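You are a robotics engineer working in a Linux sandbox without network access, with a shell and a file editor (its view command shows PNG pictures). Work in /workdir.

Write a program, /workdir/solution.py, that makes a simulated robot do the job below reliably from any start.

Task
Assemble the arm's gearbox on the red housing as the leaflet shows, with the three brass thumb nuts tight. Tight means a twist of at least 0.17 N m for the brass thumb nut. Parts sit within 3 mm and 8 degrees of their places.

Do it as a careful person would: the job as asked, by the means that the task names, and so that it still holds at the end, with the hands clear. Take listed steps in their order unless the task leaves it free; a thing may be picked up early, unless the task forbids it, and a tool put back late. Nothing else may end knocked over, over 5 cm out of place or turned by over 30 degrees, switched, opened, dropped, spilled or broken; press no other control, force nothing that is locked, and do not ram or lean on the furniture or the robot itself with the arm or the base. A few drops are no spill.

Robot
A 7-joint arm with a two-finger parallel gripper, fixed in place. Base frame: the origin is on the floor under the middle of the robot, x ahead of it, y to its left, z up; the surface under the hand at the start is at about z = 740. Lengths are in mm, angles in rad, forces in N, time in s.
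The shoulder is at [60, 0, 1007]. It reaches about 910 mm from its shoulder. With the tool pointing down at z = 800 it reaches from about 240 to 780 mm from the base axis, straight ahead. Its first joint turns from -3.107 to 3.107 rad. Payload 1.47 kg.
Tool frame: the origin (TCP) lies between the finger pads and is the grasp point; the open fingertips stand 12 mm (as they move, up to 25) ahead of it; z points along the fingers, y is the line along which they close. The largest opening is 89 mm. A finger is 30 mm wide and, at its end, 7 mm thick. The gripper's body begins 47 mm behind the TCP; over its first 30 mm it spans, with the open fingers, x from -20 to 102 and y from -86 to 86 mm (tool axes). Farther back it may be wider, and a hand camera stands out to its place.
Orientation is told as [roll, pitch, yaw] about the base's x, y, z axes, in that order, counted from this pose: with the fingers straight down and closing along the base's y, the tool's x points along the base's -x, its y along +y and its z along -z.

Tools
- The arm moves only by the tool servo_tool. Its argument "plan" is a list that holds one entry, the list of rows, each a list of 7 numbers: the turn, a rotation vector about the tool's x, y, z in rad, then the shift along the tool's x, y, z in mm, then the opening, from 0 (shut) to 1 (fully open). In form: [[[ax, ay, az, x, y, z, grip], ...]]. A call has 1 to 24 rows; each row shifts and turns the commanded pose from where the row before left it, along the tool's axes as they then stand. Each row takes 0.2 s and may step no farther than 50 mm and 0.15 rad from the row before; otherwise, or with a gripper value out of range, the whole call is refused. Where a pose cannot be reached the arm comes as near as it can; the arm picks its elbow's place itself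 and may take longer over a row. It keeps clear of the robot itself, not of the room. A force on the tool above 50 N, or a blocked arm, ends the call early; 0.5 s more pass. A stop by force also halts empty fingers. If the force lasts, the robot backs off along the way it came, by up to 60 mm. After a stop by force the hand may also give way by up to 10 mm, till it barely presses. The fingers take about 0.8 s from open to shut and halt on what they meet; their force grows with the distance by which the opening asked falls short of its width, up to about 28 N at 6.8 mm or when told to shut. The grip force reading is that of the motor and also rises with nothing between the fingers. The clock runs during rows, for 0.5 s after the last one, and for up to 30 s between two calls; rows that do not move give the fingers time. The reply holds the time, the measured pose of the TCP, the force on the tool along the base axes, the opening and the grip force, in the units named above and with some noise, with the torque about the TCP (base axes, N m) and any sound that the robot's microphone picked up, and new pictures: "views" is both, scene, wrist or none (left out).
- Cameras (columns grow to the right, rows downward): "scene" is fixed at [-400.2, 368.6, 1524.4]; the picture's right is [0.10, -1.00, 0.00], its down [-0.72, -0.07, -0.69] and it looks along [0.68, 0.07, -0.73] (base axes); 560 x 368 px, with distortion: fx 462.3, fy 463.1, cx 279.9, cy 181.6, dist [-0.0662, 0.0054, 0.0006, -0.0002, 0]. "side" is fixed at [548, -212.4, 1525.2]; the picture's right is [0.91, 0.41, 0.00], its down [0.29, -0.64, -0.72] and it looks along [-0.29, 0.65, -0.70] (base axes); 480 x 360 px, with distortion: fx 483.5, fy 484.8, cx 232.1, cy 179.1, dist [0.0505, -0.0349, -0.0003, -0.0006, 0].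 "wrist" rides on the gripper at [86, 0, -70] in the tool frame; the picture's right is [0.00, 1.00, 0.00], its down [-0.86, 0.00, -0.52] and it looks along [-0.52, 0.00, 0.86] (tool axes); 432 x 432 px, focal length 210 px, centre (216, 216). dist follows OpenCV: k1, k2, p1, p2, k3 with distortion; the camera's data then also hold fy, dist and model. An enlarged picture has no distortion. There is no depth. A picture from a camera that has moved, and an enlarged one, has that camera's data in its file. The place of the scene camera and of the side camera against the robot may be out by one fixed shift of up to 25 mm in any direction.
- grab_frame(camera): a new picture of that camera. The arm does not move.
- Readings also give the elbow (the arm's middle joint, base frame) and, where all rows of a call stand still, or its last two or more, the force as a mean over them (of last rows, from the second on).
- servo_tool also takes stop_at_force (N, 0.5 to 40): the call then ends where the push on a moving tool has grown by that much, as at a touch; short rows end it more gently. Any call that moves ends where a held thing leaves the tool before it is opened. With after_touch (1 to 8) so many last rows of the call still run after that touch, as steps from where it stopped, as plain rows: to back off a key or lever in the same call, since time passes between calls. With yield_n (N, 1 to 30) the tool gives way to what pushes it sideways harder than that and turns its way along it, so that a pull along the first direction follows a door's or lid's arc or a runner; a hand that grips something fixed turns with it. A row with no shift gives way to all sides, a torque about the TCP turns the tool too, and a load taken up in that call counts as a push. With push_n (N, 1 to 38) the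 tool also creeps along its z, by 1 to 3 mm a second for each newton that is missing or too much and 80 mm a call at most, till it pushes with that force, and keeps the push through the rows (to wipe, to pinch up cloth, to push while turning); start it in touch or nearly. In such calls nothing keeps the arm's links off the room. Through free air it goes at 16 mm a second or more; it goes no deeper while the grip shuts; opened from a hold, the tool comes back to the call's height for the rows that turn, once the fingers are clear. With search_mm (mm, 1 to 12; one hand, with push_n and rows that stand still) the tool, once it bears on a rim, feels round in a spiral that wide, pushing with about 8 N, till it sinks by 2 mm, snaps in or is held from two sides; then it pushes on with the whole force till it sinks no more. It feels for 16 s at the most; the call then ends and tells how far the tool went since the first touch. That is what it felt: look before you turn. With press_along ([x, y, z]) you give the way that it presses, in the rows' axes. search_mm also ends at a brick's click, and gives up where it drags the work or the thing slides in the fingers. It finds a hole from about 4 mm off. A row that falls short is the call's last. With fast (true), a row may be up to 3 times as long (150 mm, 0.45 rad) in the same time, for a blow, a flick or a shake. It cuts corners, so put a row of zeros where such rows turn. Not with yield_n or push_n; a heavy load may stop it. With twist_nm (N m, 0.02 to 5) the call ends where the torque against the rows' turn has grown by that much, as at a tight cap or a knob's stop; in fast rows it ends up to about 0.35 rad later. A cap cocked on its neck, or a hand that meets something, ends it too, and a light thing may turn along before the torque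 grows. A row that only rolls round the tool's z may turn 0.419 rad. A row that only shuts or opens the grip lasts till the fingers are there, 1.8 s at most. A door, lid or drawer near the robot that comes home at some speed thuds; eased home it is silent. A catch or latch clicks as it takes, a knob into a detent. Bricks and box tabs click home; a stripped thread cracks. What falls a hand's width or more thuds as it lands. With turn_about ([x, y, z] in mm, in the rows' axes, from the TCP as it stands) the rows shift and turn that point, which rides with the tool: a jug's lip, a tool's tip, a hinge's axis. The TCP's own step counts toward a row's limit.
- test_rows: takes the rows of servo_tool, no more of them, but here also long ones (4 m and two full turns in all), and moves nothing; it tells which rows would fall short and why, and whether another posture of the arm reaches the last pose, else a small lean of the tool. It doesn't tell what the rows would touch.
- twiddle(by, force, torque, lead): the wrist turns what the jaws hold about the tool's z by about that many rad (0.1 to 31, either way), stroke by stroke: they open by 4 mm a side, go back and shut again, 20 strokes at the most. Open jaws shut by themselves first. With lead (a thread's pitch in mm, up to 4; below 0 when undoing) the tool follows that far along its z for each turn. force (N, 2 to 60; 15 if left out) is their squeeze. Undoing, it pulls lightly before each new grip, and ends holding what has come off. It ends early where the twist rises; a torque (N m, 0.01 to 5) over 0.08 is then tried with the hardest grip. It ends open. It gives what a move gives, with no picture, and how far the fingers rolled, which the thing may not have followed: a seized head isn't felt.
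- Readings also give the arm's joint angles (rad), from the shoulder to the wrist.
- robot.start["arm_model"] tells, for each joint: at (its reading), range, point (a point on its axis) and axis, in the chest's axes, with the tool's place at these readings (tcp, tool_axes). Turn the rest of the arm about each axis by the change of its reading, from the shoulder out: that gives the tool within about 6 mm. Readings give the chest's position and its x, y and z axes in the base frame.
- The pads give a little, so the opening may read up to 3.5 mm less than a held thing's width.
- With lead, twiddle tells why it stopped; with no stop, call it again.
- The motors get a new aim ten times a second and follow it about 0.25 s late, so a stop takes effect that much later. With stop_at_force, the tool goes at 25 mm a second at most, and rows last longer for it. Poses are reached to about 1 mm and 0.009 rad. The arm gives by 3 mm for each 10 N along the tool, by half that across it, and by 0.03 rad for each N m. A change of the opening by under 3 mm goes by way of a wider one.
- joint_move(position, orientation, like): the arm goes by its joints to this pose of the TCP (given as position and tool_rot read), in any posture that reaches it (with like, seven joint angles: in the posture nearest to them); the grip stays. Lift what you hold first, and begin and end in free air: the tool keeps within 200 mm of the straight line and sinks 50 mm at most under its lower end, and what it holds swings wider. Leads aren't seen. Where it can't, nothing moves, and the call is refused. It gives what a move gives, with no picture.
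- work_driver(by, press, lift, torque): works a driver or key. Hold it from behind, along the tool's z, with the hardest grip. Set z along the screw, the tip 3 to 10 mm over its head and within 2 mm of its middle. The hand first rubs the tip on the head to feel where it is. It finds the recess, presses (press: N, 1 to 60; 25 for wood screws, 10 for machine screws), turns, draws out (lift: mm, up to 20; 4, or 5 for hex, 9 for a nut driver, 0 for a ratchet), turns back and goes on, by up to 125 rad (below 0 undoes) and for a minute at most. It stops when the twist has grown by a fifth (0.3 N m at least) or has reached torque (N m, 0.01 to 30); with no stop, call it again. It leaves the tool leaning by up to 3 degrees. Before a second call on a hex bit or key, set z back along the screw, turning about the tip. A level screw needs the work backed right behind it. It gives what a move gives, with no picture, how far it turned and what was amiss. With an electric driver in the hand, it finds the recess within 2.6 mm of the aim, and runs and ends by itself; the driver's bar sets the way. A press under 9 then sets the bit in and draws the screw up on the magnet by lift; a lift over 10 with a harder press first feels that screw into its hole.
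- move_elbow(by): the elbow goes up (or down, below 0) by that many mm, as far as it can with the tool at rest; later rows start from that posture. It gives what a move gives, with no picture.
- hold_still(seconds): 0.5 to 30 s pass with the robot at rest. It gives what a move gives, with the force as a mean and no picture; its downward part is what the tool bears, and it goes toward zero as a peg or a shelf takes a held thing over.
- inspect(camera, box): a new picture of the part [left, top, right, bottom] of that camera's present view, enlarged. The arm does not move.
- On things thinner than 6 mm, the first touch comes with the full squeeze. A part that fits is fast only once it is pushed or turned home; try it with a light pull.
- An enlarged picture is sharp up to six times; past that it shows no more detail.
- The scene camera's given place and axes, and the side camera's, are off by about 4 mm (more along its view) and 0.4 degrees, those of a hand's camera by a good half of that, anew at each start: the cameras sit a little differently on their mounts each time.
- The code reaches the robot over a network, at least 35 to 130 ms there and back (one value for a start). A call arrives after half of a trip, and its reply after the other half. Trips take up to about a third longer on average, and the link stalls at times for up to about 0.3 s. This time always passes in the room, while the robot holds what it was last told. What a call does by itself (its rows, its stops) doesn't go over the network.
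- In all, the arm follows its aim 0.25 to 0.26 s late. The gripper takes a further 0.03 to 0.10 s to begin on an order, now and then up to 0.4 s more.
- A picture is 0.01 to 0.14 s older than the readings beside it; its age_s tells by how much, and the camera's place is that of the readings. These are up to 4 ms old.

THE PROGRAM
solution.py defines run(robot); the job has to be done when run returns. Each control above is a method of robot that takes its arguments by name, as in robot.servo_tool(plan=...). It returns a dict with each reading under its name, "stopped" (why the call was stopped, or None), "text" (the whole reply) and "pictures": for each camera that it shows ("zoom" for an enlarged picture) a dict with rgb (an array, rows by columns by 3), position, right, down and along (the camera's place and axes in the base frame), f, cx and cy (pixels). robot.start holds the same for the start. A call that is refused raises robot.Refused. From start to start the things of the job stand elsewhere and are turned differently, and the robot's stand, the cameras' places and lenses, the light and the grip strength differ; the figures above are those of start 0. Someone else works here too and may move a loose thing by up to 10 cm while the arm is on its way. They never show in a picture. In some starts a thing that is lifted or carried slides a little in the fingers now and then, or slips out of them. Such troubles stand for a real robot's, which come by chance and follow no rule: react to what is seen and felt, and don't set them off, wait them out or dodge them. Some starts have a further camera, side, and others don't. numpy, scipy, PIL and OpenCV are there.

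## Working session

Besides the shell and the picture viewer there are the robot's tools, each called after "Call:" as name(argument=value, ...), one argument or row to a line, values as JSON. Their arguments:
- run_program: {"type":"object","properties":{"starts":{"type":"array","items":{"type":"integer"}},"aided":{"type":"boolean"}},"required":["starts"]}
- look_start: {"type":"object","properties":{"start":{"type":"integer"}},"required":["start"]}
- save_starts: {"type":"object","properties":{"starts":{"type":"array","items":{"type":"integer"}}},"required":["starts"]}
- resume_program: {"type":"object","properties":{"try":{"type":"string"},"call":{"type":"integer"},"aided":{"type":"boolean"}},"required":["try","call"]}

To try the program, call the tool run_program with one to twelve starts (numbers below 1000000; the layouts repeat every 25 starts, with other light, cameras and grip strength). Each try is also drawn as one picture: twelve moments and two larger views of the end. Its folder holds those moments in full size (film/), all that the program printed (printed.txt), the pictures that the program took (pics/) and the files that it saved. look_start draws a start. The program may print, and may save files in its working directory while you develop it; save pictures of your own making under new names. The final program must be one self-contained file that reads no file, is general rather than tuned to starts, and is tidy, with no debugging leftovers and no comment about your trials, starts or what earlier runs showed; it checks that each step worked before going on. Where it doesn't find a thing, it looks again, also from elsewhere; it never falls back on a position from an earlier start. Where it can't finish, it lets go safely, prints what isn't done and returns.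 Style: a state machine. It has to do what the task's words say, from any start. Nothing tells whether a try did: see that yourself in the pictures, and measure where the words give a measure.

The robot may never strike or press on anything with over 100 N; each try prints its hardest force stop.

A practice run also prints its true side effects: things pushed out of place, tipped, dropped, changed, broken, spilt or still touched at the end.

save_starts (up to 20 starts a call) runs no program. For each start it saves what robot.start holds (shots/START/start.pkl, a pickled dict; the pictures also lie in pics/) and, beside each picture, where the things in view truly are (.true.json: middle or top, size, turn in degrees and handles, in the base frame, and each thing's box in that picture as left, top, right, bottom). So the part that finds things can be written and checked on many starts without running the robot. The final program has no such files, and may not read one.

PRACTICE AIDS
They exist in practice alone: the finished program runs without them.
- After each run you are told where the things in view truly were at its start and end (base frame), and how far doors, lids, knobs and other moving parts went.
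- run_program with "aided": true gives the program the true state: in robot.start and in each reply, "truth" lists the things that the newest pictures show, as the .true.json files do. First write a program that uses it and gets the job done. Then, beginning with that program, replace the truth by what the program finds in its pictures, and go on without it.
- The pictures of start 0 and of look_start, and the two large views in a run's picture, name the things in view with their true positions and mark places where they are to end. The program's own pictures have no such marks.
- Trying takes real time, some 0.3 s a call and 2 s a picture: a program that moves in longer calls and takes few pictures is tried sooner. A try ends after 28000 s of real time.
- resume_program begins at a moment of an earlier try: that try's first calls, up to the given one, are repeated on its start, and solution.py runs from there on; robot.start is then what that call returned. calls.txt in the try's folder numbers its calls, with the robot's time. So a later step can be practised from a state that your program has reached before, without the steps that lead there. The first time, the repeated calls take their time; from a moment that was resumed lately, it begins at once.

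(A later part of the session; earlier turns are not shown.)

```bash
cd /workdir && sed -n 1530,1970p solution.py
```

```text
    # ---- states: finding things

    def find_housing(self):
        arm = self.arm
        views = [View(picture) for picture in arm.robot.start["pictures"].values()]
        guesses = sorted((spot_plate(view, SHOULDER + [200, 0], 750) for view in views), key=lambda g: -g[1])
        places = [place for place, score in guesses if score > 0.2]
        places += [SHOULDER + 520 * unit(angle) for angle in (0.5, 0.0, 1.0, -0.5, 1.5, -1.0, -1.5)]
        for place in places:
            for _ in range(2):
                arm.move(overhead_pose(at_height(place, TABLE_GUESS), 400))
                view = self.snap()
                seen, score = spot_plate(view, place, 400)
                if score < 0.4:
                    break
                if score > 0.7 and length(seen - place) < 80:
                    self.housing = Housing(seen, TABLE_GUESS + PLATE_HEIGHT)
                    gains = colour_gains(view, self.housing)
                    self.gains *= gains
                    self.outward = mat_direction(view.balanced(gains), self.housing)
                    return self.measure_housing
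                place = seen
        raise GiveUp("the red housing was not found")

    def measure_housing(self):
        arm, middle = self.arm, at_height(self.housing.middle, self.housing.top)
        views = []
        for turn, lean, back, height in ((0.0, 0.3, 0, 190), (1.0, 0.0, 70, 170), (2.0, -0.15, 70, 170),
                                         (0.7, 0.0, 10, 250), (-0.8, 0.3, -20, 180), (-2.0, 0.0, 50, 165),
                                         (-1.0, 0.0, 0, 165)):
            heading = azimuth(middle) + turn
            pose = camera_at(middle + at_height(back * unit(heading), height), heading, lean)
            if pose.reach_margin() > 0:
                arm.move(pose)
                views.append(self.snap(middle, 85))
        self.housing, self.mount = calibrate(views, self.housing)
        shaft = at_height(self.housing.middle, self.housing.top + SHAFT_TOP)
        self.flat = shaft_flat(self.snap(shaft, 10), self.housing)
        return self.measure_leaflet

    def measure_leaflet(self):
        """Finds the leaflet, which the hand has to keep clear of."""
        fits = []
        for aside in (0, -120, 120):
            self.arm.move(*way_across(self.arm.pose, overhead_pose(self.on_mat(130, aside), HIGH_LOOKOUT)))
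            fits.append(find_leaflet(self.snap(), self.housing, self.outward))
            if fits[-1].quality > 0.4:
                break
        self.leaflet = max(fits, key=lambda fit: fit.quality)
        return self.survey

    def survey(self):
        """Lists the parts on the mat, and those on the table round it if any is missing."""
        seen = []
        for lookouts in (self.mat_lookouts(), self.fringe_lookouts()):
            seen += [part for spot, pose in lookouts for part in self.parts_in(self.look_wide(spot, pose), spot)]
            self.loose = sift(seen)
            if not any(map(self.missing, KINDS)):
                break
        return self.choose

    def choose(self):
        """Takes up the next step with a fallen part if there is one, else with the nearest."""
        if not self.todo:
            return self.park
        seat = self.seat_of(self.step)
        parts = [part for part in self.loose if part.kind is seat.kind]
        if not parts:
            self.part = seat
            return self.begin_search
        self.part = min(parts, key=lambda part: (self.stands(part), length(part.place - seat.place)
                                                 - 200 * min(part.quality, 0.7)))
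        return self.locate if self.stands(self.part) else self.begin_search

    def locate(self):
        guess = self.part
        self.arm.set_opening(guess.kind.waist + 16)
        part = find_part(self.look_down(guess.kind, guess.place), guess.kind, guess.place, 8)
        if part is None:
            raise Setback("it is not where it was")
        self.loose[self.loose.index(guess)] = self.part = part
        return self.grip

    # ---- states: fitting a part

    def reach_for(self, grasp):
        """Brings the open fingers down round the part, unless the last picture on the way shows that it has moved."""
        arm, part = self.arm, self.part
        if abs(arm.width - grasp.opening) > 3:
            arm.set_opening(grasp.opening)
        tips = grasp.pose.place[2] - pad_drop(grasp.width, grasp.pose.lean)
        self.travel(grasp.raised(max(30, part.hull()[:, 2].max() + 20 - tips)))
        if self.stands(part):
            view = self.snap(part.top, part.kind.radius + 14)
            seen = measure_part(view, part, self.clear_of_fingers(view), 0.1)
            moved = seen.quality < 0.4 or length(seen.place - part.place) > 1.5
            if moved and not self.housing.hides(view.eye, part.top):
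                return False
        if arm.feel(grasp.pose, 8) and length(arm.place - grasp.pose.place) > 2.5:
            arm.move(grasp.raised(30), step=15)
            raise Setback("the fingers met something on the way down")
        return True

    def grip(self):
        arm, part, kind, room = self.arm, self.part, self.part.kind, self.room
        grasp = self.stands(part) and plan_grasp(part, room) or plan_fetch(part, room, self.grasps)
        if grasp is None:
            return self.make_room
        self.grasps.append(grasp.pose)
        if not self.reach_for(grasp):
            return self.locate
        arm.shut()
        narrowest = grasp.width if self.stands(part) else min(kind.waist, kind.height)
        if not narrowest - 4 < arm.width < grasp.width + (2.5 if kind.reversible or self.stands(part) else 7):
            arm.set_opening(grasp.opening)
            arm.move(grasp.raised(30), step=15)
            raise Setback("the fingers did not close on it")
        self.loose.remove(part)
        axes = arm.axes
        place = (part.place - arm.place) @ axes - [0, (part.centre - arm.place) @ axes[:, 1], 0]
        self.held = Part(kind, place, part.turn - bearing_of(axes[:, 0]), 0.0, np.array(part.axis) @ axes)
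        self.rest_lean = grasp.rest_lean or 0.0
        away = at_height(part.centre[:2] - self.housing.middle, 0.0)
        overhang = PLATE_RADIUS + kind.radius + 9 - length(away)
        if overhang > 0 and part.place[2] < self.housing.top - 25:
            arm.move(arm.pose.shifted(4 * UP), grasp.raised(CARRY_HEIGHT).shifted(overhang * normalised(away)), step=15)
        else:
            arm.move(grasp.raised(CARRY_HEIGHT), step=15)
        return self.carry if grasp.rest_lean is None and kind is self.step.kind else self.set_down

    def make_room(self):
        """Turns to the nearest neighbour of a part that the hand cannot get at."""
        gaps = {other: length(other.place - self.part.centre) - other.kind.radius - self.part.kind.radius
                for other in self.loose if other is not self.part and self.stands(other)}
        if min(gaps.values(), default=np.inf) > 70:
            raise GiveUp(f"the hand cannot get at the {self.part.kind.name}")
        self.part = min(gaps, key=gaps.get)
        return self.locate

    def set_down(self):
        """Sets the held part on a free place of the mat, turned toward upright."""
        arm, held = self.arm, self.held
        turned = abs(self.rest_lean - arm.pose.lean) > 0.1
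        start = arm.pose._replace(lean=np.median([0.0, arm.pose.lean, self.rest_lean]))
        start = start if within_reach(start) else arm.pose
        goal = plan_rest(held, self.load(), start, self.rest_lean, self.room, self.outward)
        if goal is None:
            raise GiveUp("the mat has no free place")
        above = goal.shifted((15 + turned * min(held.kind.radius, 40)) * UP)
        self.convey(above._replace(lean=start.lean))
        if start.lean != above.lean:
            arm.move(above)
        arm.feel(goal.shifted(-3 * UP), 4, step=2)
        self.part = self.in_world(held)
        arm.set_opening(arm.width + 14)
        arm.move(arm.pose.shifted(-25 * arm.axes[:, 2]), step=15)
        if turned or not self.stands(self.part):
            return self.begin_search
        self.part = Part(held.kind, at_height(self.part.place[:2], self.housing.table), self.part.turn, 1.0)
        self.loose.append(self.part)
        return self.choose

    def carry(self):
        arm, held, seat = self.arm, self.held, self.seat_of(self.step)
        ahead, now = azimuth(seat.place), arm.pose.heading
        turns = HEADINGS
        if held.kind.period:
            turns = wrap(seat.turn - held.turn - ahead + np.arange(0, TURN - 0.1, held.kind.period))
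        poses = [Pose(seat.place - tool_axes(ahead + turn) @ held.place, ahead + turn) for turn in turns]
        room, hand = self.room, hand_points(held.kind.waist, held.kind.waist + 8)
        room.columns = room.columns[room.columns[:, 3] > seat.place[2] + held.kind.tips]
        self.goal = max(poses, key=lambda pose: min(room.clearance(pose, hand), 5)
                        - 0.3 * abs(pose.heading - ahead) - 0.2 * abs(pose.heading - now))
        self.convey(self.goal.at(self.room.headroom(self.goal, self.load())))
        return self.check_hold

    def check_hold(self):
        """Makes up for a turn of the part in the fingers, and grips it anew if it has slid."""
        arm, kind, guess = self.arm, self.held.kind, self.in_world(self.held)
        view = self.snap(guess.top, kind.radius + 10)
        seen = measure_part(view, guess, self.clear_of_fingers(view), 0.3)
        turn = seen.turn - guess.turn
        if (seen.quality < 0.4 or length(seen.place - guess.place) > 1.8) and not self.regripped:
            self.regripped = True
            raise Setback("it has slid in the fingers")
        if kind.marks and seen.quality > 0.55 and abs(turn) > (0.07 if kind is CAM else 0.012):
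            self.held.turn += turn
            heading = self.goal.heading - turn
            self.goal = Pose(self.seat_of(self.step).place - tool_axes(heading) @ self.held.place, heading)
            arm.move(self.goal.at(arm.pose.place[2]))
        return self.insert

    def insert(self):
        """Lowers the part into its seat, and feels for the seat if it lands on a rim."""
        arm, step = self.arm, self.step
        depth = 2 + (THREAD_START if step.kind is NUT else step.seat)
        arm.feel(self.goal.shifted(-3 * UP), 10, step=3)
        if step.kind is COVER and not any(map(self.over_studs, COVER_NUDGES)):
            raise Setback("it does not go over the studs")
        for _ in range(2):
            if self.height() > depth:
                arm.press(15, search_mm=4)
        if self.height() > depth:
            raise Setback("it does not go in")
        self.part = self.seat_of(step)
        return {DISC: self.square_cam, NUT: self.tighten}.get(step.kind, self.release)

    def over_studs(self, nudge):
        """Whether the cover is over the studs. If it stands on them, it is first lifted and lowered
        anew with a small turn, since sliding about on them would turn it far."""
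        arm, seat, cover = self.arm, self.seat_of(self.step), self.in_world(self.held)
        if self.height() > STUD_TOP - 4:
            self.goal = Pose(self.goal.place + 0.6 * at_height((seat.place - cover.place)[:2], 0.0),
                             self.goal.heading + wrap(seat.turn + nudge - cover.turn, COVER.period))
            arm.move(self.goal.at(arm.place[2] + 3), step=3)
            arm.feel(self.goal.shifted(-3 * UP), 10, step=3)
        return self.height() <= STUD_TOP - 4

    def square_cam(self):
        """The cam has play. Drawn lightly against the shaft by way of the disc, while that slides
        up and down, its flat comes to lie square on the shaft's."""
        arm, seat = self.arm, self.arm.place[2]
        arm.ease_off()
        centred = self.goal.shifted(self.seat_of(STEPS[0]).place - self.part.place).at(seat + 1.5)
        drawn = centred.shifted(at_height(-CAM_DRAW * unit(self.flat), 0.0))
        arm.move(*[drawn, drawn.shifted(4 * UP)] * 4, drawn, centred, step=3)
        arm.feel(centred.at(seat - 1), 10, step=2)
        return self.release

    def tighten(self):
        """Runs the nut down till the twist rises, then gives it a few firm strokes."""
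        arm = self.arm

        def twist(by, torque):
            reply = arm.call("twiddle", by=by, force=20, torque=torque, lead=THREAD_PITCH)
            return "torque asked for" in (reply["stopped"] or "")

        arm.holding = 0.0
        snug = any(twist(31, SNUG_TORQUE) for _ in range(5))
        self.twisted = snug and sum(twist(3, torque) for torque in FIRM_TORQUES) > 0
        arm.resync()
        arm.grip = arm.width / FULL_OPENING
        return self.release

    def release(self):
        self.arm.set_opening(self.part.kind.waist + 8)
        self.arm.move(self.arm.pose._replace(lean=0.0).at(self.floor + 5), step=20)
        return self.check_height

    def check_height(self):
        """Seen at a slant, a part that sits too high seems to stand beside its seat."""
        seat = self.seat_of(self.step)
        view = self.snap(seat.top, seat.kind.radius + 14)
        seen = find_part(view, seat.kind, seat.place, 8, self.clear_of_fingers(view))
        if seen is None or length(seen.place - seat.place) > (2.4 if seat.kind in (DISC, COVER) else 1.7):
            raise Setback("it does not seem to be in its seat")
        if seat.kind is NUT and not self.twisted:
            raise Setback("it is not tight yet")
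        return self.check_turn

    def check_turn(self):
        self.part = seat = self.seat_of(self.step)
        kind = seat.kind
        if not kind.marks:
            return self.end_step
        seen = measure_part(self.look_down(kind, seat.place), seat)
        if seen.quality > 0.5:
            self.part = seen
        if kind is not CAM and abs(wrap(self.part.turn - seat.turn, kind.period)) > (0.07 if kind is DISC else 0.11):
            return self.refit
        return {CAM: self.check_cam, DISC: self.check_cam, COVER: self.check_flange}.get(kind, self.end_step)

    def check_cam(self):
        """Looks at how the flat of the cam's hole lies to the shaft's."""
        hole = at_height(self.housing.middle, self.housing.top + CAM.height)
        turn = edge_facing(self.snap(hole, 10), hole, self.flat, 6.5, 2.5) - self.flat
        return self.refit if abs(turn) > CAM_LEEWAY and len(self.grasps) < 6 else self.end_step

    def check_flange(self):
        """The flange and the disc under it have play, and the cover may have turned them."""
        seat = Part(FLANGE, self.fitted[-1].place, self.seat_of(STEPS[2]).turn)
        self.fitted[-1] = flange = measure_part(self.snap(seat.top, 50), seat, leeway=0.25)
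        turned = flange.quality > 0.5 and abs(flange.turn - seat.turn) > FLANGE_LEEWAY
        return self.turn_flange if turned and len(self.grasps) < 8 else self.end_step

    def turn_flange(self):
        """Turns the flange back by the end of its hub, at first a little too far, for the disc lags."""
        arm, flange = self.arm, self.fitted[-1]
        back = self.seat_of(STEPS[2]).turn - flange.turn
        pose = Pose(at_height(flange.place[:2], self.part.top[2] + 2 + fingertip(FLANGE.waist)), azimuth(flange.place))
        self.grasps.append(pose)
        arm.set_opening(FLANGE.waist + 10)
        self.travel(pose.shifted(25 * UP))
        arm.feel(pose, 8)
        arm.set_opening(FLANGE.waist - 8)
        for turn in (back + np.sign(back) * DISC_BACKLASH, back):
            arm.feel(arm.pose._replace(heading=pose.heading + turn), 15)
        return self.release

    def refit(self):
        print(f"{self.part.kind.name}: a turn is off, so it is fitted anew")
        self.loose.append(self.part)
        return self.grip

    def end_step(self):
        self.fitted.append(self.part)
        self.todo.pop(0)
        self.begin_step()
        return self.choose

    def park(self):
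        self.arm.move(*way_up(self.arm.pose, self.floor + 100), self.home)

    # ---- states: getting over a setback

    def recover(self):
        arm = self.arm
        arm.call("hold_still", seconds=1.0)
        arm.resync()
        if not self.todo:
            return None
        if self.part is None:
            return self.find_housing
        if self.failures[-1] in (self.search, self.examine):
            return self.examine
        if arm.grip == 0:
            self.part = self.in_world(self.held)
        if arm.grip == 0 and arm.width > 5:
            arm.holding = arm.width
            return self.put_down if self.failures[-2:] == [self.set_down] * 2 else self.set_down
        return self.begin_search

    def put_down(self):
        """Lowers the held part where it is, till it bears on something, and lets go."""
        arm = self.arm
        arm.feel(arm.pose.at(self.housing.table + 15), 4)
        arm.set_opening(arm.width + 14)
        return self.begin_search

    def begin_search(self):
        """Lists where to look: where the part was last, round the housing, and then everywhere."""
        arm, last = self.arm, self.part.centre[:2]
        self.loose = [part for part in self.loose if part is not self.part]
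        missing = self.missing(self.part.kind)
        lookouts = (self.mat_lookouts() + self.fringe_lookouts()) * missing
        lookouts += self.slanting_lookouts() * bool(missing or length(last - self.housing.middle) < 160)
        self.lookouts = [self.overhead_lookout(last)] + sorted(lookouts, key=lambda pair: length(pair[0][:2] - last))
        self.examined, self.doubts = [], []
        self.rise(self.floor)
        arm.set_opening(FULL_OPENING)
        return self.search

    def search(self):
        """Takes the next picture, and notes the places in it where the part may be."""
        kind, housing, known = self.part.kind, self.housing, self.others
        if not self.lookouts:
            return self.weigh_doubts if self.missing(kind) else self.choose
        spot, pose = self.lookouts.pop(0)
        view = self.look_wide(spot, pose)
        new = [part for part in sift(self.parts_in(view, spot))
               if all(length(part.place - other.place) > 6 for other in known)]
        self.loose += [part for part in new if part.kind is not kind and part.quality > 0.55
                       and any(step.kind is part.kind for step in self.todo)]
        strays = [place for merit, place in stray_places(view, kind, spot, 170, housing, self.others)
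                  if merit > 0.25 and not self.leaflet.hides(view.eye, place)]
        self.leads = [part.centre for part in new if part.kind is kind] + strays[:3]
        if length(spot[:2] - housing.middle) < PLATE_RADIUS + 10 and self.part.place[2] > housing.top - 5:
            self.leads.append(at_height(spot[:2], housing.top + 15 + kind.height / 2))
        return self.examine

    def examine(self):
        """Looks closely at the next lead, and sees how the part lies if it is there."""
        kind = self.part.kind
        self.leads = [lead for lead in self.leads if all(length(lead - old) > 12 for old in self.examined)]
        if not self.leads:
            return self.search
        lead = self.leads.pop(0)
        self.examined.append(lead)
        part = fit_body(self.look_round(kind, lead), kind, lead, self.housing, self.others)
        if not could_lie(part, self.housing, self.leaflet):
            return self.examine
        if part.quality < sure_fit(part):
            self.doubts.append(part)
            return self.examine
        self.part = part
        return self.take_up

    def weigh_doubts(self):
        """With no clear sighting anywhere, turns to the best of the doubtful ones."""
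        self.guesses += 1
        for part in sorted(self.doubts, key=lambda part: -part.quality / sure_fit(part)):
            likely = part.quality > 0.65 * sure_fit(part) and self.guesses <= GUESSES_PER_STEP
            if likely and plan_fetch(part, self.room, self.grasps):
                attempts = sum(length(pose.place - part.centre) < part.kind.radius + 35 for pose in self.grasps)
                if attempts < 3:
                    self.part = part
                    return self.take_up
        raise GiveUp(f"the {self.part.kind.name} was not found")

    def take_up(self):
        """Goes on with a part that has been found again, which may have fallen into a seat."""
        part, kind = self.part, self.part.kind
        for step in self.todo:
            if step.kind is kind is self.step.kind and part.tilt < 0.12:
                off = part.place - self.seat_of(step).place
                if length(off[:2]) < 2.5 and off[2] < (9 if kind is NUT else 2):
                    self.todo.insert(0, self.todo.pop(self.todo.index(step)))
                    loose_nut = kind is NUT and not (self.twisted and off[2] < 2)
                    return self.take_hold_of_nut if loose_nut else self.check_turn
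        if self.stands(part):
            self.part = Part(kind, at_height(part.centre[:2], self.housing.table), 0.0, 1.0)
        self.loose.append(self.part)
        return self.locate if self.stands(part) else self.grip

    def take_hold_of_nut(self):
        """Brings the fingers round a nut that sits on its stud."""
        self.part = Part(NUT, at_height(self.seat_of(self.step).place[:2], self.part.place[2]))
        grasp = plan_grasp(self.part, self.room)
        if grasp is None:
            raise GiveUp("the hand cannot get at the nut")
        self.reach_for(grasp)
        return self.tighten

    def let_go(self):
        """Puts down what is held and lifts the hand clear."""
        arm = self.arm
        try:
            if arm.holding:
                self.put_down()
            if self.housing:
                self.rise(self.floor + 40)
        except (Setback, arm.robot.Refused):
            arm.set_opening(arm.width + 14)


def run(robot):
    Job(robot).run()
```

```bash
cd /workdir/dev && cp ../solution.py cand036.py && mkdir -p bak036 && cp s1_core.py s2_vision.py s2b_parts.py s2c_fallen.py s3_plan.py s4_job.py bak036/; df -h /workdir | tail -1
```

```text
/dev/vda        252G  3.9G   78G   5% /
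```

Call:
run_program(
  starts=[138,139,140,141,142,143,144,145,146,147,148,149],
)

```text
start 138: the program ran to its end; ended at 1193 s after 347 calls; force stops 0; side effects: none; picture: runs/036_start138/film.png
truly, at the start (base frame, mm): brass cam middle [111.0, 433.0, 746.0], turned 122.0 degrees; ball bearing middle [291.0, 478.0, 746.0], turned 146.0 degrees; lobed disc middle [258.0, 355.0, 749.0], turned -20.0 degrees; roller middle [401.0, 285.0, 750.0], turned 47.0 degrees; roller middle [242.0, 582.0, 750.0], turned 143.0 degrees; roller middle [255.0, 223.0, 750.0], turned -63.0 degrees; roller middle [493.0, 451.0, 750.0], turned 1.0 degrees; roller middle [18.0, 469.0, 750.0], turned 44.0 degrees; roller middle [215.0, 443.0, 750.0], turned -6.0 degrees; roller middle [342.0, 531.0, 750.0], turned -75.0 degrees; output flange middle [455.0, 128.0, 764.0], turned 95.0 degrees; spoked cover middle [601.0, 285.0, 748.0], turned 50.0 degrees; brass thumb nut middle [398.0, 553.0, 747.0], turned 51.0 degrees; brass thumb nut middle [521.0, 403.0, 747.0], turned -36.0 degrees; brass thumb nut middle [105.0, 523.0, 747.0], turned -89.0 degrees; leaflet middle [603.0, 580.0, 873.0], turned -38.0 degrees
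truly, at the end (base frame, mm): brass cam middle [375.0, 371.0, 804.0], turned -47.0 degrees; ball bearing middle [375.0, 372.0, 804.0], turned 116.0 degrees; lobed disc middle [375.0, 372.0, 807.0], turned 75.0 degrees; roller middle [406.0, 341.0, 808.0], turned 43.0 degrees; roller middle [334.0, 349.0, 808.0], turned 122.0 degrees; roller middle [330.0, 389.0, 808.0], turned -110.0 degrees; roller middle [419.0, 378.0, 808.0], turned 24.0 degrees; roller middle [368.0, 328.0, 808.0], turned 70.0 degrees; roller middle [358.0, 417.0, 808.0], turned -5.0 degrees; roller middle [398.0, 412.0, 808.0], turned -123.0 degrees; output flange middle [373.0, 374.0, 824.0], turned 135.0 degrees; spoked cover middle [365.0, 376.0, 829.0], turned 75.0 degrees; brass thumb nut middle [314.0, 389.0, 833.0], turned -110.0 degrees; brass thumb nut middle [416.0, 416.0, 833.0], turned -51.0 degrees; brass thumb nut middle [389.0, 314.0, 833.0], turned -144.0 degrees; leaflet middle [603.0, 580.0, 873.0], turned -38.0 degrees
truly, parts that move: teal mailer left inner wall turns from 90 (shut) to 0 (open) degrees: -0 at the start, -0 to -0 on the way, -0 at the end
nut: it slipped out of the fingers

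start 139: the program ran to its end; ended at 1114 s after 328 calls; force stops 0; side effects: none; picture: runs/036_start139/film.png
truly, at the start (base frame, mm): brass cam middle [479.0, 238.0, 746.0], turned 4.0 degrees; ball bearing middle [249.0, 384.0, 746.0], turned 39.0 degrees; lobed disc middle [437.0, 144.0, 749.0], turned -125.0 degrees; roller middle [418.0, 252.0, 750.0], turned -177.0 degrees; roller middle [308.0, 426.0, 750.0], turned 114.0 degrees; roller middle [521.0, 215.0, 750.0], turned 20.0 degrees; roller middle [450.0, 430.0, 750.0], turned -6.0 degrees; roller middle [383.0, 274.0, 750.0], turned 35.0 degrees; roller middle [466.0, 598.0, 750.0], turned -95.0 degrees; roller middle [382.0, 460.0, 750.0], turned -76.0 degrees; output flange middle [570.0, 60.0, 764.0], turned 111.0 degrees; spoked cover middle [591.0, 274.0, 748.0], turned -48.0 degrees; brass thumb nut middle [536.0, 484.0, 747.0], turned -95.0 degrees; brass thumb nut middle [386.0, 603.0, 747.0], turned 4.0 degrees; brass thumb nut middle [196.0, 434.0, 747.0], turned -63.0 degrees; teal mailer left inner wall middle [690.0, 2.0, 741.0], turned to -0.0 degrees (shut 90.0, open 0.0)
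truly, at the end (base frame, mm): ball bearing middle [481.0, 336.0, 804.0], turned 14.0 degrees; lobed disc middle [481.0, 337.0, 807.0], turned -45.0 degrees; roller middle [436.0, 353.0, 808.0], turned 139.0 degrees; roller middle [440.0, 314.0, 808.0], turned 93.0 degrees; roller middle [512.0, 306.0, 808.0], turned 72.0 degrees; roller middle [525.0, 343.0, 808.0], turned -86.0 degrees; roller middle [464.0, 382.0, 808.0], turned -65.0 degrees; roller middle [474.0, 292.0, 808.0], turned -159.0 degrees; roller middle [504.0, 377.0, 808.0], turned -116.0 degrees; output flange middle [480.0, 338.0, 824.0], turned 136.0 degrees; spoked cover middle [485.0, 344.0, 829.0], turned -45.0 degrees; brass thumb nut middle [523.0, 381.0, 833.0], turned -168.0 degrees; brass thumb nut middle [495.0, 279.0, 833.0], turned -61.0 degrees; brass thumb nut middle [421.0, 354.0, 833.0], turned -128.0 degrees; teal mailer left inner wall middle [690.0, 2.0, 741.0], turned to -0.0 degrees (shut 90.0, open 0.0); teal mailer left wall top middle [714.0, -22.0, 741.0], turned to -0.0 degrees (shut 90.0, open 0.0)
truly, parts that move: teal mailer left inner wall turns from 90 (shut) to 0 (open) degrees: -0 at the start, -0 to -0 on the way, -0 at the end; teal mailer left wall top turns from 90 (shut) to 0 (open) degrees: -0 at the start, -0 to -0 on the way, -0 at the end

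start 140: the program ran to its end; ended at 1166 s after 352 calls; force stops 0; side effects: none; picture: runs/036_start140/film.png
truly, at the start (base frame, mm): brass cam middle [76.0, 448.0, 746.0], turned 138.0 degrees; ball bearing middle [179.0, 504.0, 746.0], turned -60.0 degrees; lobed disc middle [224.0, 378.0, 749.0], turned 47.0 degrees; roller middle [-11.0, 516.0, 750.0], turned 41.0 degrees; roller middle [106.0, 558.0, 750.0], turned -105.0 degrees; roller middle [375.0, 280.0, 750.0], turned -124.0 degrees; roller middle [386.0, 575.0, 750.0], turned 52.0 degrees; roller middle [281.0, 594.0, 750.0], turned 107.0 degrees; roller middle [30.0, 583.0, 750.0], turned -14.0 degrees; roller middle [350.0, 638.0, 750.0], turned 151.0 degrees; output flange middle [424.0, 428.0, 764.0], turned 78.0 degrees; spoked cover middle [598.0, 307.0, 748.0], turned 134.0 degrees; brass thumb nut middle [184.0, 683.0, 747.0], turned -37.0 degrees; brass thumb nut middle [302.0, 552.0, 747.0], turned 46.0 degrees; brass thumb nut middle [214.0, 745.0, 747.0], turned -124.0 degrees
truly, at the end (base frame, mm): brass cam middle [305.0, 442.0, 804.0], turned -44.0 degrees; ball bearing middle [305.0, 443.0, 804.0], turned -108.0 degrees; lobed disc middle [305.0, 442.0, 807.0], turned 14.0 degrees; roller middle [298.0, 398.0, 808.0], turned 83.0 degrees; roller middle [259.0, 459.0, 808.0], turned 167.0 degrees; roller middle [335.0, 412.0, 808.0], turned -46.0 degrees; roller middle [348.0, 449.0, 808.0], turned -17.0 degrees; roller middle [327.0, 483.0, 808.0], turned 38.0 degrees; roller middle [264.0, 420.0, 808.0], turned -45.0 degrees; roller middle [287.0, 487.0, 808.0], turned 107.0 degrees; output flange middle [303.0, 444.0, 824.0], turned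 75.0 degrees; spoked cover middle [305.0, 437.0, 829.0], turned -165.0 degrees; brass thumb nut middle [244.0, 460.0, 833.0], turned -77.0 degrees; brass thumb nut middle [346.0, 487.0, 833.0], turned 5.0 degrees; brass thumb nut middle [318.0, 385.0, 833.0], turned 179.0 degrees
truly, parts that move: teal mailer left inner wall turns from 90 (shut) to 0 (open) degrees: -0 at the start, -0 to -0 on the way, -0 at the end; teal mailer left lid wing turns from 90 (shut) to 0 (open) degrees: 0 at the start, 0 to 0 on the way, 0 at the end
roller: it slipped out of the fingers

start 141: the program ran to its end; ended at 1127 s after 327 calls; force stops 0; side effects: none; picture: runs/036_start141/film.png
truly, at the start (base frame, mm): brass cam middle [301.0, 236.0, 746.0], turned 43.0 degrees; ball bearing middle [62.0, 495.0, 746.0], turned 113.0 degrees; lobed disc middle [418.0, 144.0, 749.0], turned 8.0 degrees; roller middle [475.0, 392.0, 750.0], turned 108.0 degrees; roller middle [301.0, 510.0, 750.0], turned -25.0 degrees; roller middle [215.0, 621.0, 750.0], turned 23.0 degrees; roller middle [181.0, 538.0, 750.0], turned 113.0 degrees; roller middle [226.0, 460.0, 750.0], turned 131.0 degrees; roller middle [323.0, 307.0, 750.0], turned 82.0 degrees; roller middle [149.0, 617.0, 750.0], turned -38.0 degrees; output flange middle [503.0, 49.0, 764.0], turned 138.0 degrees; spoked cover middle [639.0, 193.0, 748.0], turned -128.0 degrees; brass thumb nut middle [453.0, 449.0, 747.0], turned 41.0 degrees; brass thumb nut middle [238.0, 550.0, 747.0], turned -122.0 degrees; brass thumb nut middle [152.0, 451.0, 747.0], turned -166.0 degrees; folded club t-shirt middle [-88.0, 637.0, 771.0], turned -44.0 degrees
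truly, at the end (base frame, mm): brass cam middle [375.0, 372.0, 804.0], turned -45.0 degrees; ball bearing middle [376.0, 372.0, 804.0], turned 72.0 degrees; lobed disc middle [376.0, 372.0, 807.0], turned -46.0 degrees; roller middle [406.0, 341.0, 808.0], turned -163.0 degrees; roller middle [398.0, 413.0, 808.0], turned -71.0 degrees; roller middle [335.0, 349.0, 808.0], turned -1.0 degrees; roller middle [330.0, 388.0, 808.0], turned 34.0 degrees; roller middle [358.0, 417.0, 808.0], turned 138.0 degrees; roller middle [419.0, 379.0, 808.0], turned 49.0 degrees; roller middle [368.0, 328.0, 808.0], turned -133.0 degrees; output flange middle [374.0, 374.0, 824.0], turned 135.0 degrees; spoked cover middle [376.0, 366.0, 829.0], turned -165.0 degrees; brass thumb nut middle [416.0, 416.0, 833.0], turned 55.0 degrees; brass thumb nut middle [389.0, 314.0, 833.0], turned 179.0 degrees; brass thumb nut middle [314.0, 389.0, 833.0], turned 138.0 degrees; folded club t-shirt middle [-88.0, 637.0, 771.0], turned -44.0 degrees
truly, parts that move: teal mailer left inner wall turns from 90 (shut) to 0 (open) degrees: -0 at the start, -0 to -0 on the way, -0 at the end; teal mailer left lid wing turns from 90 (shut) to 0 (open) degrees: 0 at the start, 0 to 0 on the way, 0 at the end

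start 142: the program ran to its end; ended at 1341 s after 449 calls; force stops 0; side effects: none; picture: runs/036_start142/film.png
truly, at the start (base frame, mm): brass cam middle [401.0, -650.0, 746.0], turned -117.0 degrees; ball bearing middle [372.0, -402.0, 746.0], turned -87.0 degrees; lobed disc middle [13.0, -401.0, 749.0], turned -144.0 degrees; roller middle [310.0, -536.0, 750.0], turned -56.0 degrees; roller middle [342.0, -696.0, 750.0], turned 57.0 degrees; roller middle [166.0, -686.0, 750.0], turned -105.0 degrees; roller middle [114.0, -704.0, 750.0], turned 161.0 degrees; roller middle [197.0, -633.0, 750.0], turned -158.0 degrees; roller middle [213.0, -678.0, 750.0], turned 39.0 degrees; roller middle [350.0, -446.0, 750.0], turned 125.0 degrees; output flange middle [-109.0, -376.0, 764.0], turned 36.0 degrees; spoked cover middle [-52.0, -582.0, 748.0], turned -41.0 degrees; brass thumb nut middle [69.0, -583.0, 747.0], turned 127.0 degrees; brass thumb nut middle [102.0, -359.0, 747.0], turned 94.0 degrees; brass thumb nut middle [184.0, -416.0, 747.0], turned 45.0 degrees
truly, at the end (base frame, mm): brass cam middle [147.0, -528.0, 804.0], turned 179.0 degrees; ball bearing middle [148.0, -528.0, 804.0], turned -91.0 degrees; lobed disc middle [147.0, -528.0, 807.0], turned 179.0 degrees; roller middle [191.0, -548.0, 808.0], turned -51.0 degrees; roller middle [121.0, -492.0, 808.0], turned 112.0 degrees; roller middle [121.0, -564.0, 808.0], turned -175.0 degrees; roller middle [160.0, -483.0, 808.0], turned 43.0 degrees; roller middle [104.0, -528.0, 808.0], turned 84.0 degrees; roller middle [160.0, -573.0, 808.0], turned -42.0 degrees; roller middle [191.0, -508.0, 808.0], turned 43.0 degrees; output flange middle [150.0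, -528.0, 824.0], turned 59.0 degrees; spoked cover middle [157.0, -524.0, 829.0], turned -60.0 degrees; brass thumb nut middle [150.0, -589.0, 833.0], turned 166.0 degrees; brass thumb nut middle [97.0, -497.0, 833.0], turned 100.0 degrees; brass thumb nut middle [203.0, -497.0, 833.0], turned -96.0 degrees
truly, parts that move: teal mailer left inner wall turns from 90 (shut) to 0 (open) degrees: -0 at the start, -0 to -0 on the way, -0 at the end
cam: it slipped out of the fingers
disc: it slipped out of the fingers
nut: it slipped out of the fingers

start 143: the program ran to its end; ended at 1265 s after 394 calls; force stops 0; side effects: none; picture: runs/036_start143/film.png
truly, at the start (base frame, mm): brass cam middle [528.0, 139.0, 746.0], turned -77.0 degrees; ball bearing middle [445.0, 465.0, 746.0], turned 82.0 degrees; lobed disc middle [387.0, 90.0, 749.0], turned 14.0 degrees; roller middle [415.0, 401.0, 750.0], turned -116.0 degrees; roller middle [391.0, 437.0, 750.0], turned 107.0 degrees; roller middle [676.0, 285.0, 750.0], turned 67.0 degrees; roller middle [478.0, 322.0, 750.0], turned 7.0 degrees; roller middle [387.0, 267.0, 750.0], turned -47.0 degrees; roller middle [444.0, 511.0, 750.0], turned 170.0 degrees; roller middle [394.0, 497.0, 750.0], turned 3.0 degrees; output flange middle [645.0, 115.0, 764.0], turned -74.0 degrees; spoked cover middle [640.0, -60.0, 748.0], turned -129.0 degrees; brass thumb nut middle [580.0, 428.0, 747.0], turned 177.0 degrees; brass thumb nut middle [542.0, 358.0, 747.0], turned 146.0 degrees; brass thumb nut middle [609.0, 315.0, 747.0], turned -21.0 degrees
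truly, at the end (base frame, mm): brass cam middle [528.0, 247.0, 804.0], turned -90.0 degrees; ball bearing middle [528.0, 246.0, 804.0], turned 52.0 degrees; lobed disc middle [529.0, 247.0, 807.0], turned 29.0 degrees; roller middle [548.0, 291.0, 808.0], turned 180.0 degrees; roller middle [508.0, 292.0, 808.0], turned 6.0 degrees; roller middle [564.0, 221.0, 808.0], turned -2.0 degrees; roller middle [573.0, 261.0, 808.0], turned -89.0 degrees; roller middle [528.0, 204.0, 808.0], turned -16.0 degrees; roller middle [492.0, 221.0, 808.0], turned -177.0 degrees; roller middle [483.0, 260.0, 808.0], turned 160.0 degrees; output flange middle [527.0, 250.0, 824.0], turned -90.0 degrees; spoked cover middle [536.0, 250.0, 829.0], turned -90.0 degrees; brass thumb nut middle [498.0, 197.0, 833.0], turned 129.0 degrees; brass thumb nut middle [497.0, 303.0, 833.0], turned 70.0 degrees; brass thumb nut middle [589.0, 250.0, 833.0], turned -57.0 degrees
truly, parts that move: teal mailer left inner wall turns from 90 (shut) to 0 (open) degrees: -0 at the start, -0 to -0 on the way, -0 at the end; teal mailer left lid wing turns from 90 (shut) to 0 (open) degrees: 0 at the start, 0 to 0 on the way, 0 at the end
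roller: it slipped out of the fingers
roller: it slipped out of the fingers

start 144: the program ran to its end; ended at 1302 s after 438 calls; force stops 0; side effects: none; picture: runs/036_start144/film.png
truly, at the start (base frame, mm): brass cam middle [495.0, 354.0, 746.0], turned 20.0 degrees; ball bearing middle [326.0, 219.0, 746.0], turned 112.0 degrees; lobed disc middle [316.0, -26.0, 749.0], turned 61.0 degrees; roller middle [513.0, -59.0, 750.0], turned -108.0 degrees; roller middle [351.0, 85.0, 750.0], turned -177.0 degrees; roller middle [325.0, 385.0, 750.0], turned 4.0 degrees; roller middle [466.0, 259.0, 750.0], turned -136.0 degrees; roller middle [483.0, 189.0, 750.0], turned -171.0 degrees; roller middle [534.0, 37.0, 750.0], turned -25.0 degrees; roller middle [627.0, 307.0, 750.0], turned 154.0 degrees; output flange middle [424.0, -152.0, 764.0], turned -131.0 degrees; spoked cover middle [558.0, -179.0, 748.0], turned -172.0 degrees; brass thumb nut middle [703.0, 323.0, 747.0], turned -122.0 degrees; brass thumb nut middle [409.0, 392.0, 747.0], turned -89.0 degrees; brass thumb nut middle [410.0, 252.0, 747.0], turned 160.0 degrees; folded club t-shirt middle [338.0, 613.0, 771.0], turned -89.0 degrees
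truly, at the end (base frame, mm): brass cam middle [478.0, 97.0, 804.0], turned -88.0 degrees; ball bearing middle [479.0, 97.0, 804.0], turned 87.0 degrees; lobed disc middle [478.0, 98.0, 807.0], turned 91.0 degrees; roller middle [458.0, 142.0, 808.0], turned -147.0 degrees; roller middle [498.0, 142.0, 808.0], turned -159.0 degrees; roller middle [442.0, 72.0, 808.0], turned 28.0 degrees; roller middle [523.0, 110.0, 808.0], turned 159.0 degrees; roller middle [514.0, 71.0, 808.0], turned 82.0 degrees; roller middle [478.0, 54.0, 808.0], turned 29.0 degrees; roller middle [433.0, 111.0, 808.0], turned 139.0 degrees; output flange middle [478.0, 101.0, 824.0], turned -88.0 degrees; spoked cover middle [474.0, 93.0, 829.0], turned 150.0 degrees; brass thumb nut middle [447.0, 47.0, 833.0], turned 173.0 degrees; brass thumb nut middle [447.0, 153.0, 833.0], turned -170.0 degrees; brass thumb nut middle [539.0, 100.0, 833.0], turned 102.0 degrees; folded club t-shirt middle [338.0, 613.0, 771.0], turned -89.0 degrees
truly, parts that move: teal mailer left inner wall turns from 90 (shut) to 0 (open) degrees: -0 at the start, -0 to -0 on the way, -0 at the end
cam: the fingers did not close on it
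cam: a turn is off, so it is fitted anew
nut: it slipped out of the fingers
nut: it slipped out of the fingers

start 145: the program ran to its end; ended at 1231 s after 394 calls; force stops 0; side effects: none; picture: runs/036_start145/film.png
truly, at the start (base frame, mm): brass cam middle [310.0, 345.0, 746.0], turned -28.0 degrees; ball bearing middle [288.0, 607.0, 746.0], turned -151.0 degrees; lobed disc middle [447.0, 177.0, 749.0], turned 82.0 degrees; roller middle [318.0, 414.0, 750.0], turned -106.0 degrees; roller middle [355.0, 323.0, 750.0], turned -61.0 degrees; roller middle [478.0, 501.0, 750.0], turned -160.0 degrees; roller middle [389.0, 291.0, 750.0], turned 78.0 degrees; roller middle [457.0, 754.0, 750.0], turned 111.0 degrees; roller middle [399.0, 762.0, 750.0], turned -80.0 degrees; roller middle [199.0, 404.0, 750.0], turned 107.0 degrees; output flange middle [521.0, 96.0, 764.0], turned 124.0 degrees; spoked cover middle [572.0, 346.0, 748.0], turned 12.0 degrees; brass thumb nut middle [258.0, 693.0, 747.0], turned -14.0 degrees; brass thumb nut middle [409.0, 522.0, 747.0], turned 70.0 degrees; brass thumb nut middle [447.0, 571.0, 747.0], turned -144.0 degrees
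truly, at the end (base frame, mm): brass cam middle [411.0, 407.0, 804.0], turned -45.0 degrees; ball bearing middle [411.0, 407.0, 804.0], turned -173.0 degrees; lobed disc middle [411.0, 407.0, 807.0], turned 75.0 degrees; roller middle [433.0, 447.0, 808.0], turned -96.0 degrees; roller middle [394.0, 452.0, 808.0], turned -34.0 degrees; roller middle [454.0, 414.0, 808.0], turned 179.0 degrees; roller middle [441.0, 376.0, 808.0], turned 106.0 degrees; roller middle [404.0, 363.0, 808.0], turned -9.0 degrees; roller middle [370.0, 385.0, 808.0], turned -95.0 degrees; roller middle [365.0, 424.0, 808.0], turned 34.0 degrees; output flange middle [409.0, 409.0, 824.0], turned 135.0 degrees; spoked cover middle [401.0, 411.0, 829.0], turned 75.0 degrees; brass thumb nut middle [424.0, 350.0, 833.0], turned -79.0 degrees; brass thumb nut middle [452.0, 452.0, 833.0], turned 31.0 degrees; brass thumb nut middle [350.0, 424.0, 833.0], turned 134.0 degrees
truly, parts that move: teal mailer left inner wall turns from 90 (shut) to 0 (open) degrees: -0 at the start, -0 to -0 on the way, -0 at the end; teal mailer left front ear turns from 90 (shut) to 0 (open) degrees: -0 at the start, -0 to -0 on the way, -0 at the end; teal mailer left lid wing turns from 90 (shut) to 0 (open) degrees: 0 at the start, 0 to 0 on the way, 0 at the end
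roller: it is not where it was

start 146: the program ran to its end; ended at 1247 s after 385 calls; force stops 0; side effects: none; picture: runs/036_start146/film.png
truly, at the start (base frame, mm): brass cam middle [107.0, 565.0, 746.0], turned 162.0 degrees; ball bearing middle [57.0, 583.0, 746.0], turned 22.0 degrees; lobed disc middle [314.0, 404.0, 749.0], turned 1.0 degrees; roller middle [463.0, 586.0, 750.0], turned 42.0 degrees; roller middle [461.0, 332.0, 750.0], turned 14.0 degrees; roller middle [327.0, 741.0, 750.0], turned -173.0 degrees; roller middle [350.0, 700.0, 750.0], turned -53.0 degrees; roller middle [430.0, 617.0, 750.0], turned 79.0 degrees; roller middle [145.0, 635.0, 750.0], turned -147.0 degrees; roller middle [287.0, 665.0, 750.0], turned 167.0 degrees; output flange middle [499.0, 236.0, 764.0], turned 134.0 degrees; spoked cover middle [643.0, 363.0, 748.0], turned 45.0 degrees; brass thumb nut middle [502.0, 429.0, 747.0], turned 21.0 degrees; brass thumb nut middle [165.0, 469.0, 747.0], turned -99.0 degrees; brass thumb nut middle [206.0, 543.0, 747.0], turned 48.0 degrees
truly, at the end (base frame, mm): brass cam middle [411.0, 478.0, 804.0], turned -46.0 degrees; ball bearing middle [410.0, 478.0, 804.0], turned -15.0 degrees; lobed disc middle [411.0, 478.0, 807.0], turned 75.0 degrees; roller middle [454.0, 485.0, 808.0], turned -28.0 degrees; roller middle [442.0, 447.0, 808.0], turned -87.0 degrees; roller middle [404.0, 434.0, 808.0], turned 108.0 degrees; roller middle [365.0, 495.0, 808.0], turned -117.0 degrees; roller middle [433.0, 519.0, 808.0], turned 29.0 degrees; roller middle [370.0, 455.0, 808.0], turned -171.0 degrees; roller middle [394.0, 523.0, 808.0], turned 177.0 degrees; output flange middle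 [409.0, 480.0, 824.0], turned 135.0 degrees; spoked cover middle [401.0, 482.0, 829.0], turned 75.0 degrees; brass thumb nut middle [452.0, 523.0, 833.0], turned 45.0 degrees; brass thumb nut middle [424.0, 420.0, 833.0], turned -157.0 degrees; brass thumb nut middle [350.0, 495.0, 833.0], turned 7.0 degrees
truly, parts that move: teal mailer left inner wall turns from 90 (shut) to 0 (open) degrees: -0 at the start, -0 to -0 on the way, -0 at the end
nut: it slipped out of the fingers
nut: stopped in row 1: the held thing left the tool; the commanded pose is now the measured one

start 147: the program ran to its end; ended at 1139 s after 338 calls; force stops 0; side effects: none; picture: runs/036_start147/film.png
truly, at the start (base frame, mm): brass cam middle [372.0, -557.0, 746.0], turned 155.0 degrees; ball bearing middle [84.0, -616.0, 746.0], turned -56.0 degrees; lobed disc middle [87.0, -427.0, 749.0], turned 62.0 degrees; roller middle [314.0, -365.0, 750.0], turned -110.0 degrees; roller middle [279.0, -416.0, 750.0], turned -4.0 degrees; roller middle [508.0, -609.0, 750.0], turned 115.0 degrees; roller middle [326.0, -632.0, 750.0], turned -167.0 degrees; roller middle [234.0, -391.0, 750.0], turned -107.0 degrees; roller middle [273.0, -629.0, 750.0], turned 94.0 degrees; roller middle [286.0, -483.0, 750.0], turned -40.0 degrees; output flange middle [-149.0, -349.0, 764.0], turned -64.0 degrees; spoked cover middle [-33.0, -638.0, 748.0], turned 1.0 degrees; brass thumb nut middle [418.0, -563.0, 747.0], turned 24.0 degrees; brass thumb nut middle [402.0, -673.0, 747.0], turned -7.0 degrees; brass thumb nut middle [164.0, -686.0, 747.0], turned -59.0 degrees; teal mailer left inner wall middle [-186.0, -439.0, 741.0], turned to -0.0 degrees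 (shut 90.0, open 0.0)
truly, at the end (base frame, mm): brass cam middle [197.0, -528.0, 804.0], turned 179.0 degrees; ball bearing middle [197.0, -528.0, 804.0], turned -41.0 degrees; lobed disc middle [197.0, -529.0, 807.0], turned 120.0 degrees; roller middle [210.0, -483.0, 808.0], turned -133.0 degrees; roller middle [241.0, -548.0, 808.0], turned 5.0 degrees; roller middle [172.0, -492.0, 808.0], turned 150.0 degrees; roller middle [210.0, -573.0, 808.0], turned 142.0 degrees; roller middle [241.0, -508.0, 808.0], turned 177.0 degrees; roller middle [154.0, -528.0, 808.0], turned -60.0 degrees; output flange middle [200.0, -529.0, 824.0], turned -61.0 degrees; spoked cover middle [193.0, -525.0, 829.0], turned 60.0 degrees; brass thumb nut middle [253.0, -498.0, 833.0], turned -20.0 degrees; brass thumb nut middle [147.0, -497.0, 833.0], turned -54.0 degrees; brass thumb nut middle [200.0, -589.0, 833.0], turned 74.0 degrees; teal mailer left inner wall middle [-186.0, -439.0, 741.0], turned to -0.0 degrees (shut 90.0, open 0.0); teal mailer left wall top middle [-220.0, -439.0, 741.0], turned to -0.0 degrees (shut 90.0, open 0.0)
truly, parts that move: teal mailer left inner wall turns from 90 (shut) to 0 (open) degrees: -0 at the start, -0 to -0 on the way, -0 at the end; teal mailer left lid wing turns from 90 (shut) to 0 (open) degrees: 0 at the start, 0 to 0 on the way, 0 at the end; teal mailer left wall top turns from 90 (shut) to 0 (open) degrees: -0 at the start, -0 to -0 on the way, -0 at the end

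start 148: the program ran to its end; ended at 1290 s after 388 calls; force stops 0; side effects: none; picture: runs/036_start148/film.png
truly, at the start (base frame, mm): brass cam middle [282.0, 232.0, 746.0], turned -3.0 degrees; ball bearing middle [481.0, 388.0, 746.0], turned 108.0 degrees; lobed disc middle [523.0, -56.0, 749.0], turned 0.0 degrees; roller middle [448.0, 330.0, 750.0], turned -109.0 degrees; roller middle [611.0, 196.0, 750.0], turned 121.0 degrees; roller middle [703.0, 376.0, 750.0], turned -2.0 degrees; roller middle [554.0, 446.0, 750.0], turned 39.0 degrees; roller middle [319.0, 276.0, 750.0], turned -79.0 degrees; roller middle [492.0, 444.0, 750.0], turned 16.0 degrees; roller middle [436.0, 417.0, 750.0], turned -18.0 degrees; output flange middle [399.0, -88.0, 764.0], turned 105.0 degrees; spoked cover middle [353.0, 123.0, 748.0], turned 107.0 degrees; brass thumb nut middle [457.0, 497.0, 747.0], turned 71.0 degrees; brass thumb nut middle [403.0, 281.0, 747.0], turned 88.0 degrees; brass thumb nut middle [698.0, 478.0, 747.0], turned -67.0 degrees; folded club t-shirt middle [338.0, 713.0, 771.0], turned -89.0 degrees
truly, at the end (base frame, mm): brass cam middle [478.0, 198.0, 804.0], turned -91.0 degrees; ball bearing middle [478.0, 197.0, 804.0], turned 110.0 degrees; lobed disc middle [478.0, 197.0, 807.0], turned 31.0 degrees; roller middle [514.0, 172.0, 808.0], turned -175.0 degrees; roller middle [478.0, 154.0, 808.0], turned 173.0 degrees; roller middle [442.0, 171.0, 808.0], turned 55.0 degrees; roller middle [433.0, 211.0, 808.0], turned 9.0 degrees; roller middle [523.0, 211.0, 808.0], turned -159.0 degrees; roller middle [458.0, 242.0, 808.0], turned -76.0 degrees; roller middle [498.0, 242.0, 808.0], turned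 -37.0 degrees; output flange middle [478.0, 200.0, 824.0], turned 151.0 degrees; spoked cover middle [474.0, 194.0, 829.0], turned 150.0 degrees; brass thumb nut middle [447.0, 253.0, 833.0], turned 28.0 degrees; brass thumb nut middle [539.0, 200.0, 833.0], turned -35.0 degrees; brass thumb nut middle [447.0, 147.0, 833.0], turned -29.0 degrees; folded club t-shirt middle [338.0, 713.0, 771.0], turned -89.0 degrees
truly, parts that move: teal mailer left inner wall turns from 90 (shut) to 0 (open) degrees: -0 at the start, -0 to -0 on the way, -0 at the end; teal mailer left front ear turns from 90 (shut) to 0 (open) degrees: -0 at the start, -0 to -0 on the way, -0 at the end; teal mailer left lid wing turns from 90 (shut) to 0 (open) degrees: 0 at the start, 0 to 0 on the way, 0 at the end
nut: it has slid in the fingers

start 149: the program ran to its end; ended at 1137 s after 353 calls; force stops 0; side effects: none; picture: runs/036_start149/film.png
truly, at the start (base frame, mm): brass cam middle [680.0, 78.0, 746.0], turned 152.0 degrees; ball bearing middle [599.0, 205.0, 746.0], turned -167.0 degrees; lobed disc middle [373.0, 75.0, 749.0], turned -36.0 degrees; roller middle [430.0, 181.0, 750.0], turned -81.0 degrees; roller middle [462.0, 416.0, 750.0], turned 74.0 degrees; roller middle [407.0, 394.0, 750.0], turned 157.0 degrees; roller middle [460.0, 469.0, 750.0], turned -74.0 degrees; roller middle [410.0, 259.0, 750.0], turned 40.0 degrees; roller middle [640.0, 312.0, 750.0], turned 50.0 degrees; roller middle [471.0, 252.0, 750.0], turned 130.0 degrees; output flange middle [508.0, 50.0, 764.0], turned -51.0 degrees; spoked cover middle [577.0, -131.0, 748.0], turned -37.0 degrees; brass thumb nut middle [389.0, 460.0, 747.0], turned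 -78.0 degrees; brass thumb nut middle [747.0, 326.0, 747.0], turned -164.0 degrees; brass thumb nut middle [357.0, 362.0, 747.0], turned -140.0 degrees
truly, at the end (base frame, mm): brass cam middle [528.0, 148.0, 804.0], turned -90.0 degrees; ball bearing middle [528.0, 148.0, 804.0], turned -178.0 degrees; lobed disc middle [528.0, 147.0, 807.0], turned -30.0 degrees; roller middle [528.0, 104.0, 808.0], turned 179.0 degrees; roller middle [483.0, 160.0, 808.0], turned 43.0 degrees; roller middle [508.0, 192.0, 808.0], turned -121.0 degrees; roller middle [492.0, 122.0, 808.0], turned -26.0 degrees; roller middle [548.0, 192.0, 808.0], turned 36.0 degrees; roller middle [573.0, 160.0, 808.0], turned -10.0 degrees; roller middle [564.0, 122.0, 808.0], turned 29.0 degrees; output flange middle [528.0, 150.0, 824.0], turned -90.0 degrees; spoked cover middle [524.0, 157.0, 829.0], turned 30.0 degrees; brass thumb nut middle [497.0, 97.0, 833.0], turned -154.0 degrees; brass thumb nut middle [589.0, 150.0, 833.0], turned 142.0 degrees; brass thumb nut middle [497.0, 203.0, 833.0], turned 158.0 degrees
truly, parts that move: teal mailer left inner wall turns from 90 (shut) to 0 (open) degrees: -0 at the start, -0 to -0 on the way, -0 at the end; teal mailer left front ear turns from 90 (shut) to 0 (open) degrees: -0 at the start, -0 to -0 on the way, -0 at the end; teal mailer left lid wing turns from 90 (shut) to 0 (open) degrees: 0 at the start, 0 to 0 on the way, 0 at the end
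```

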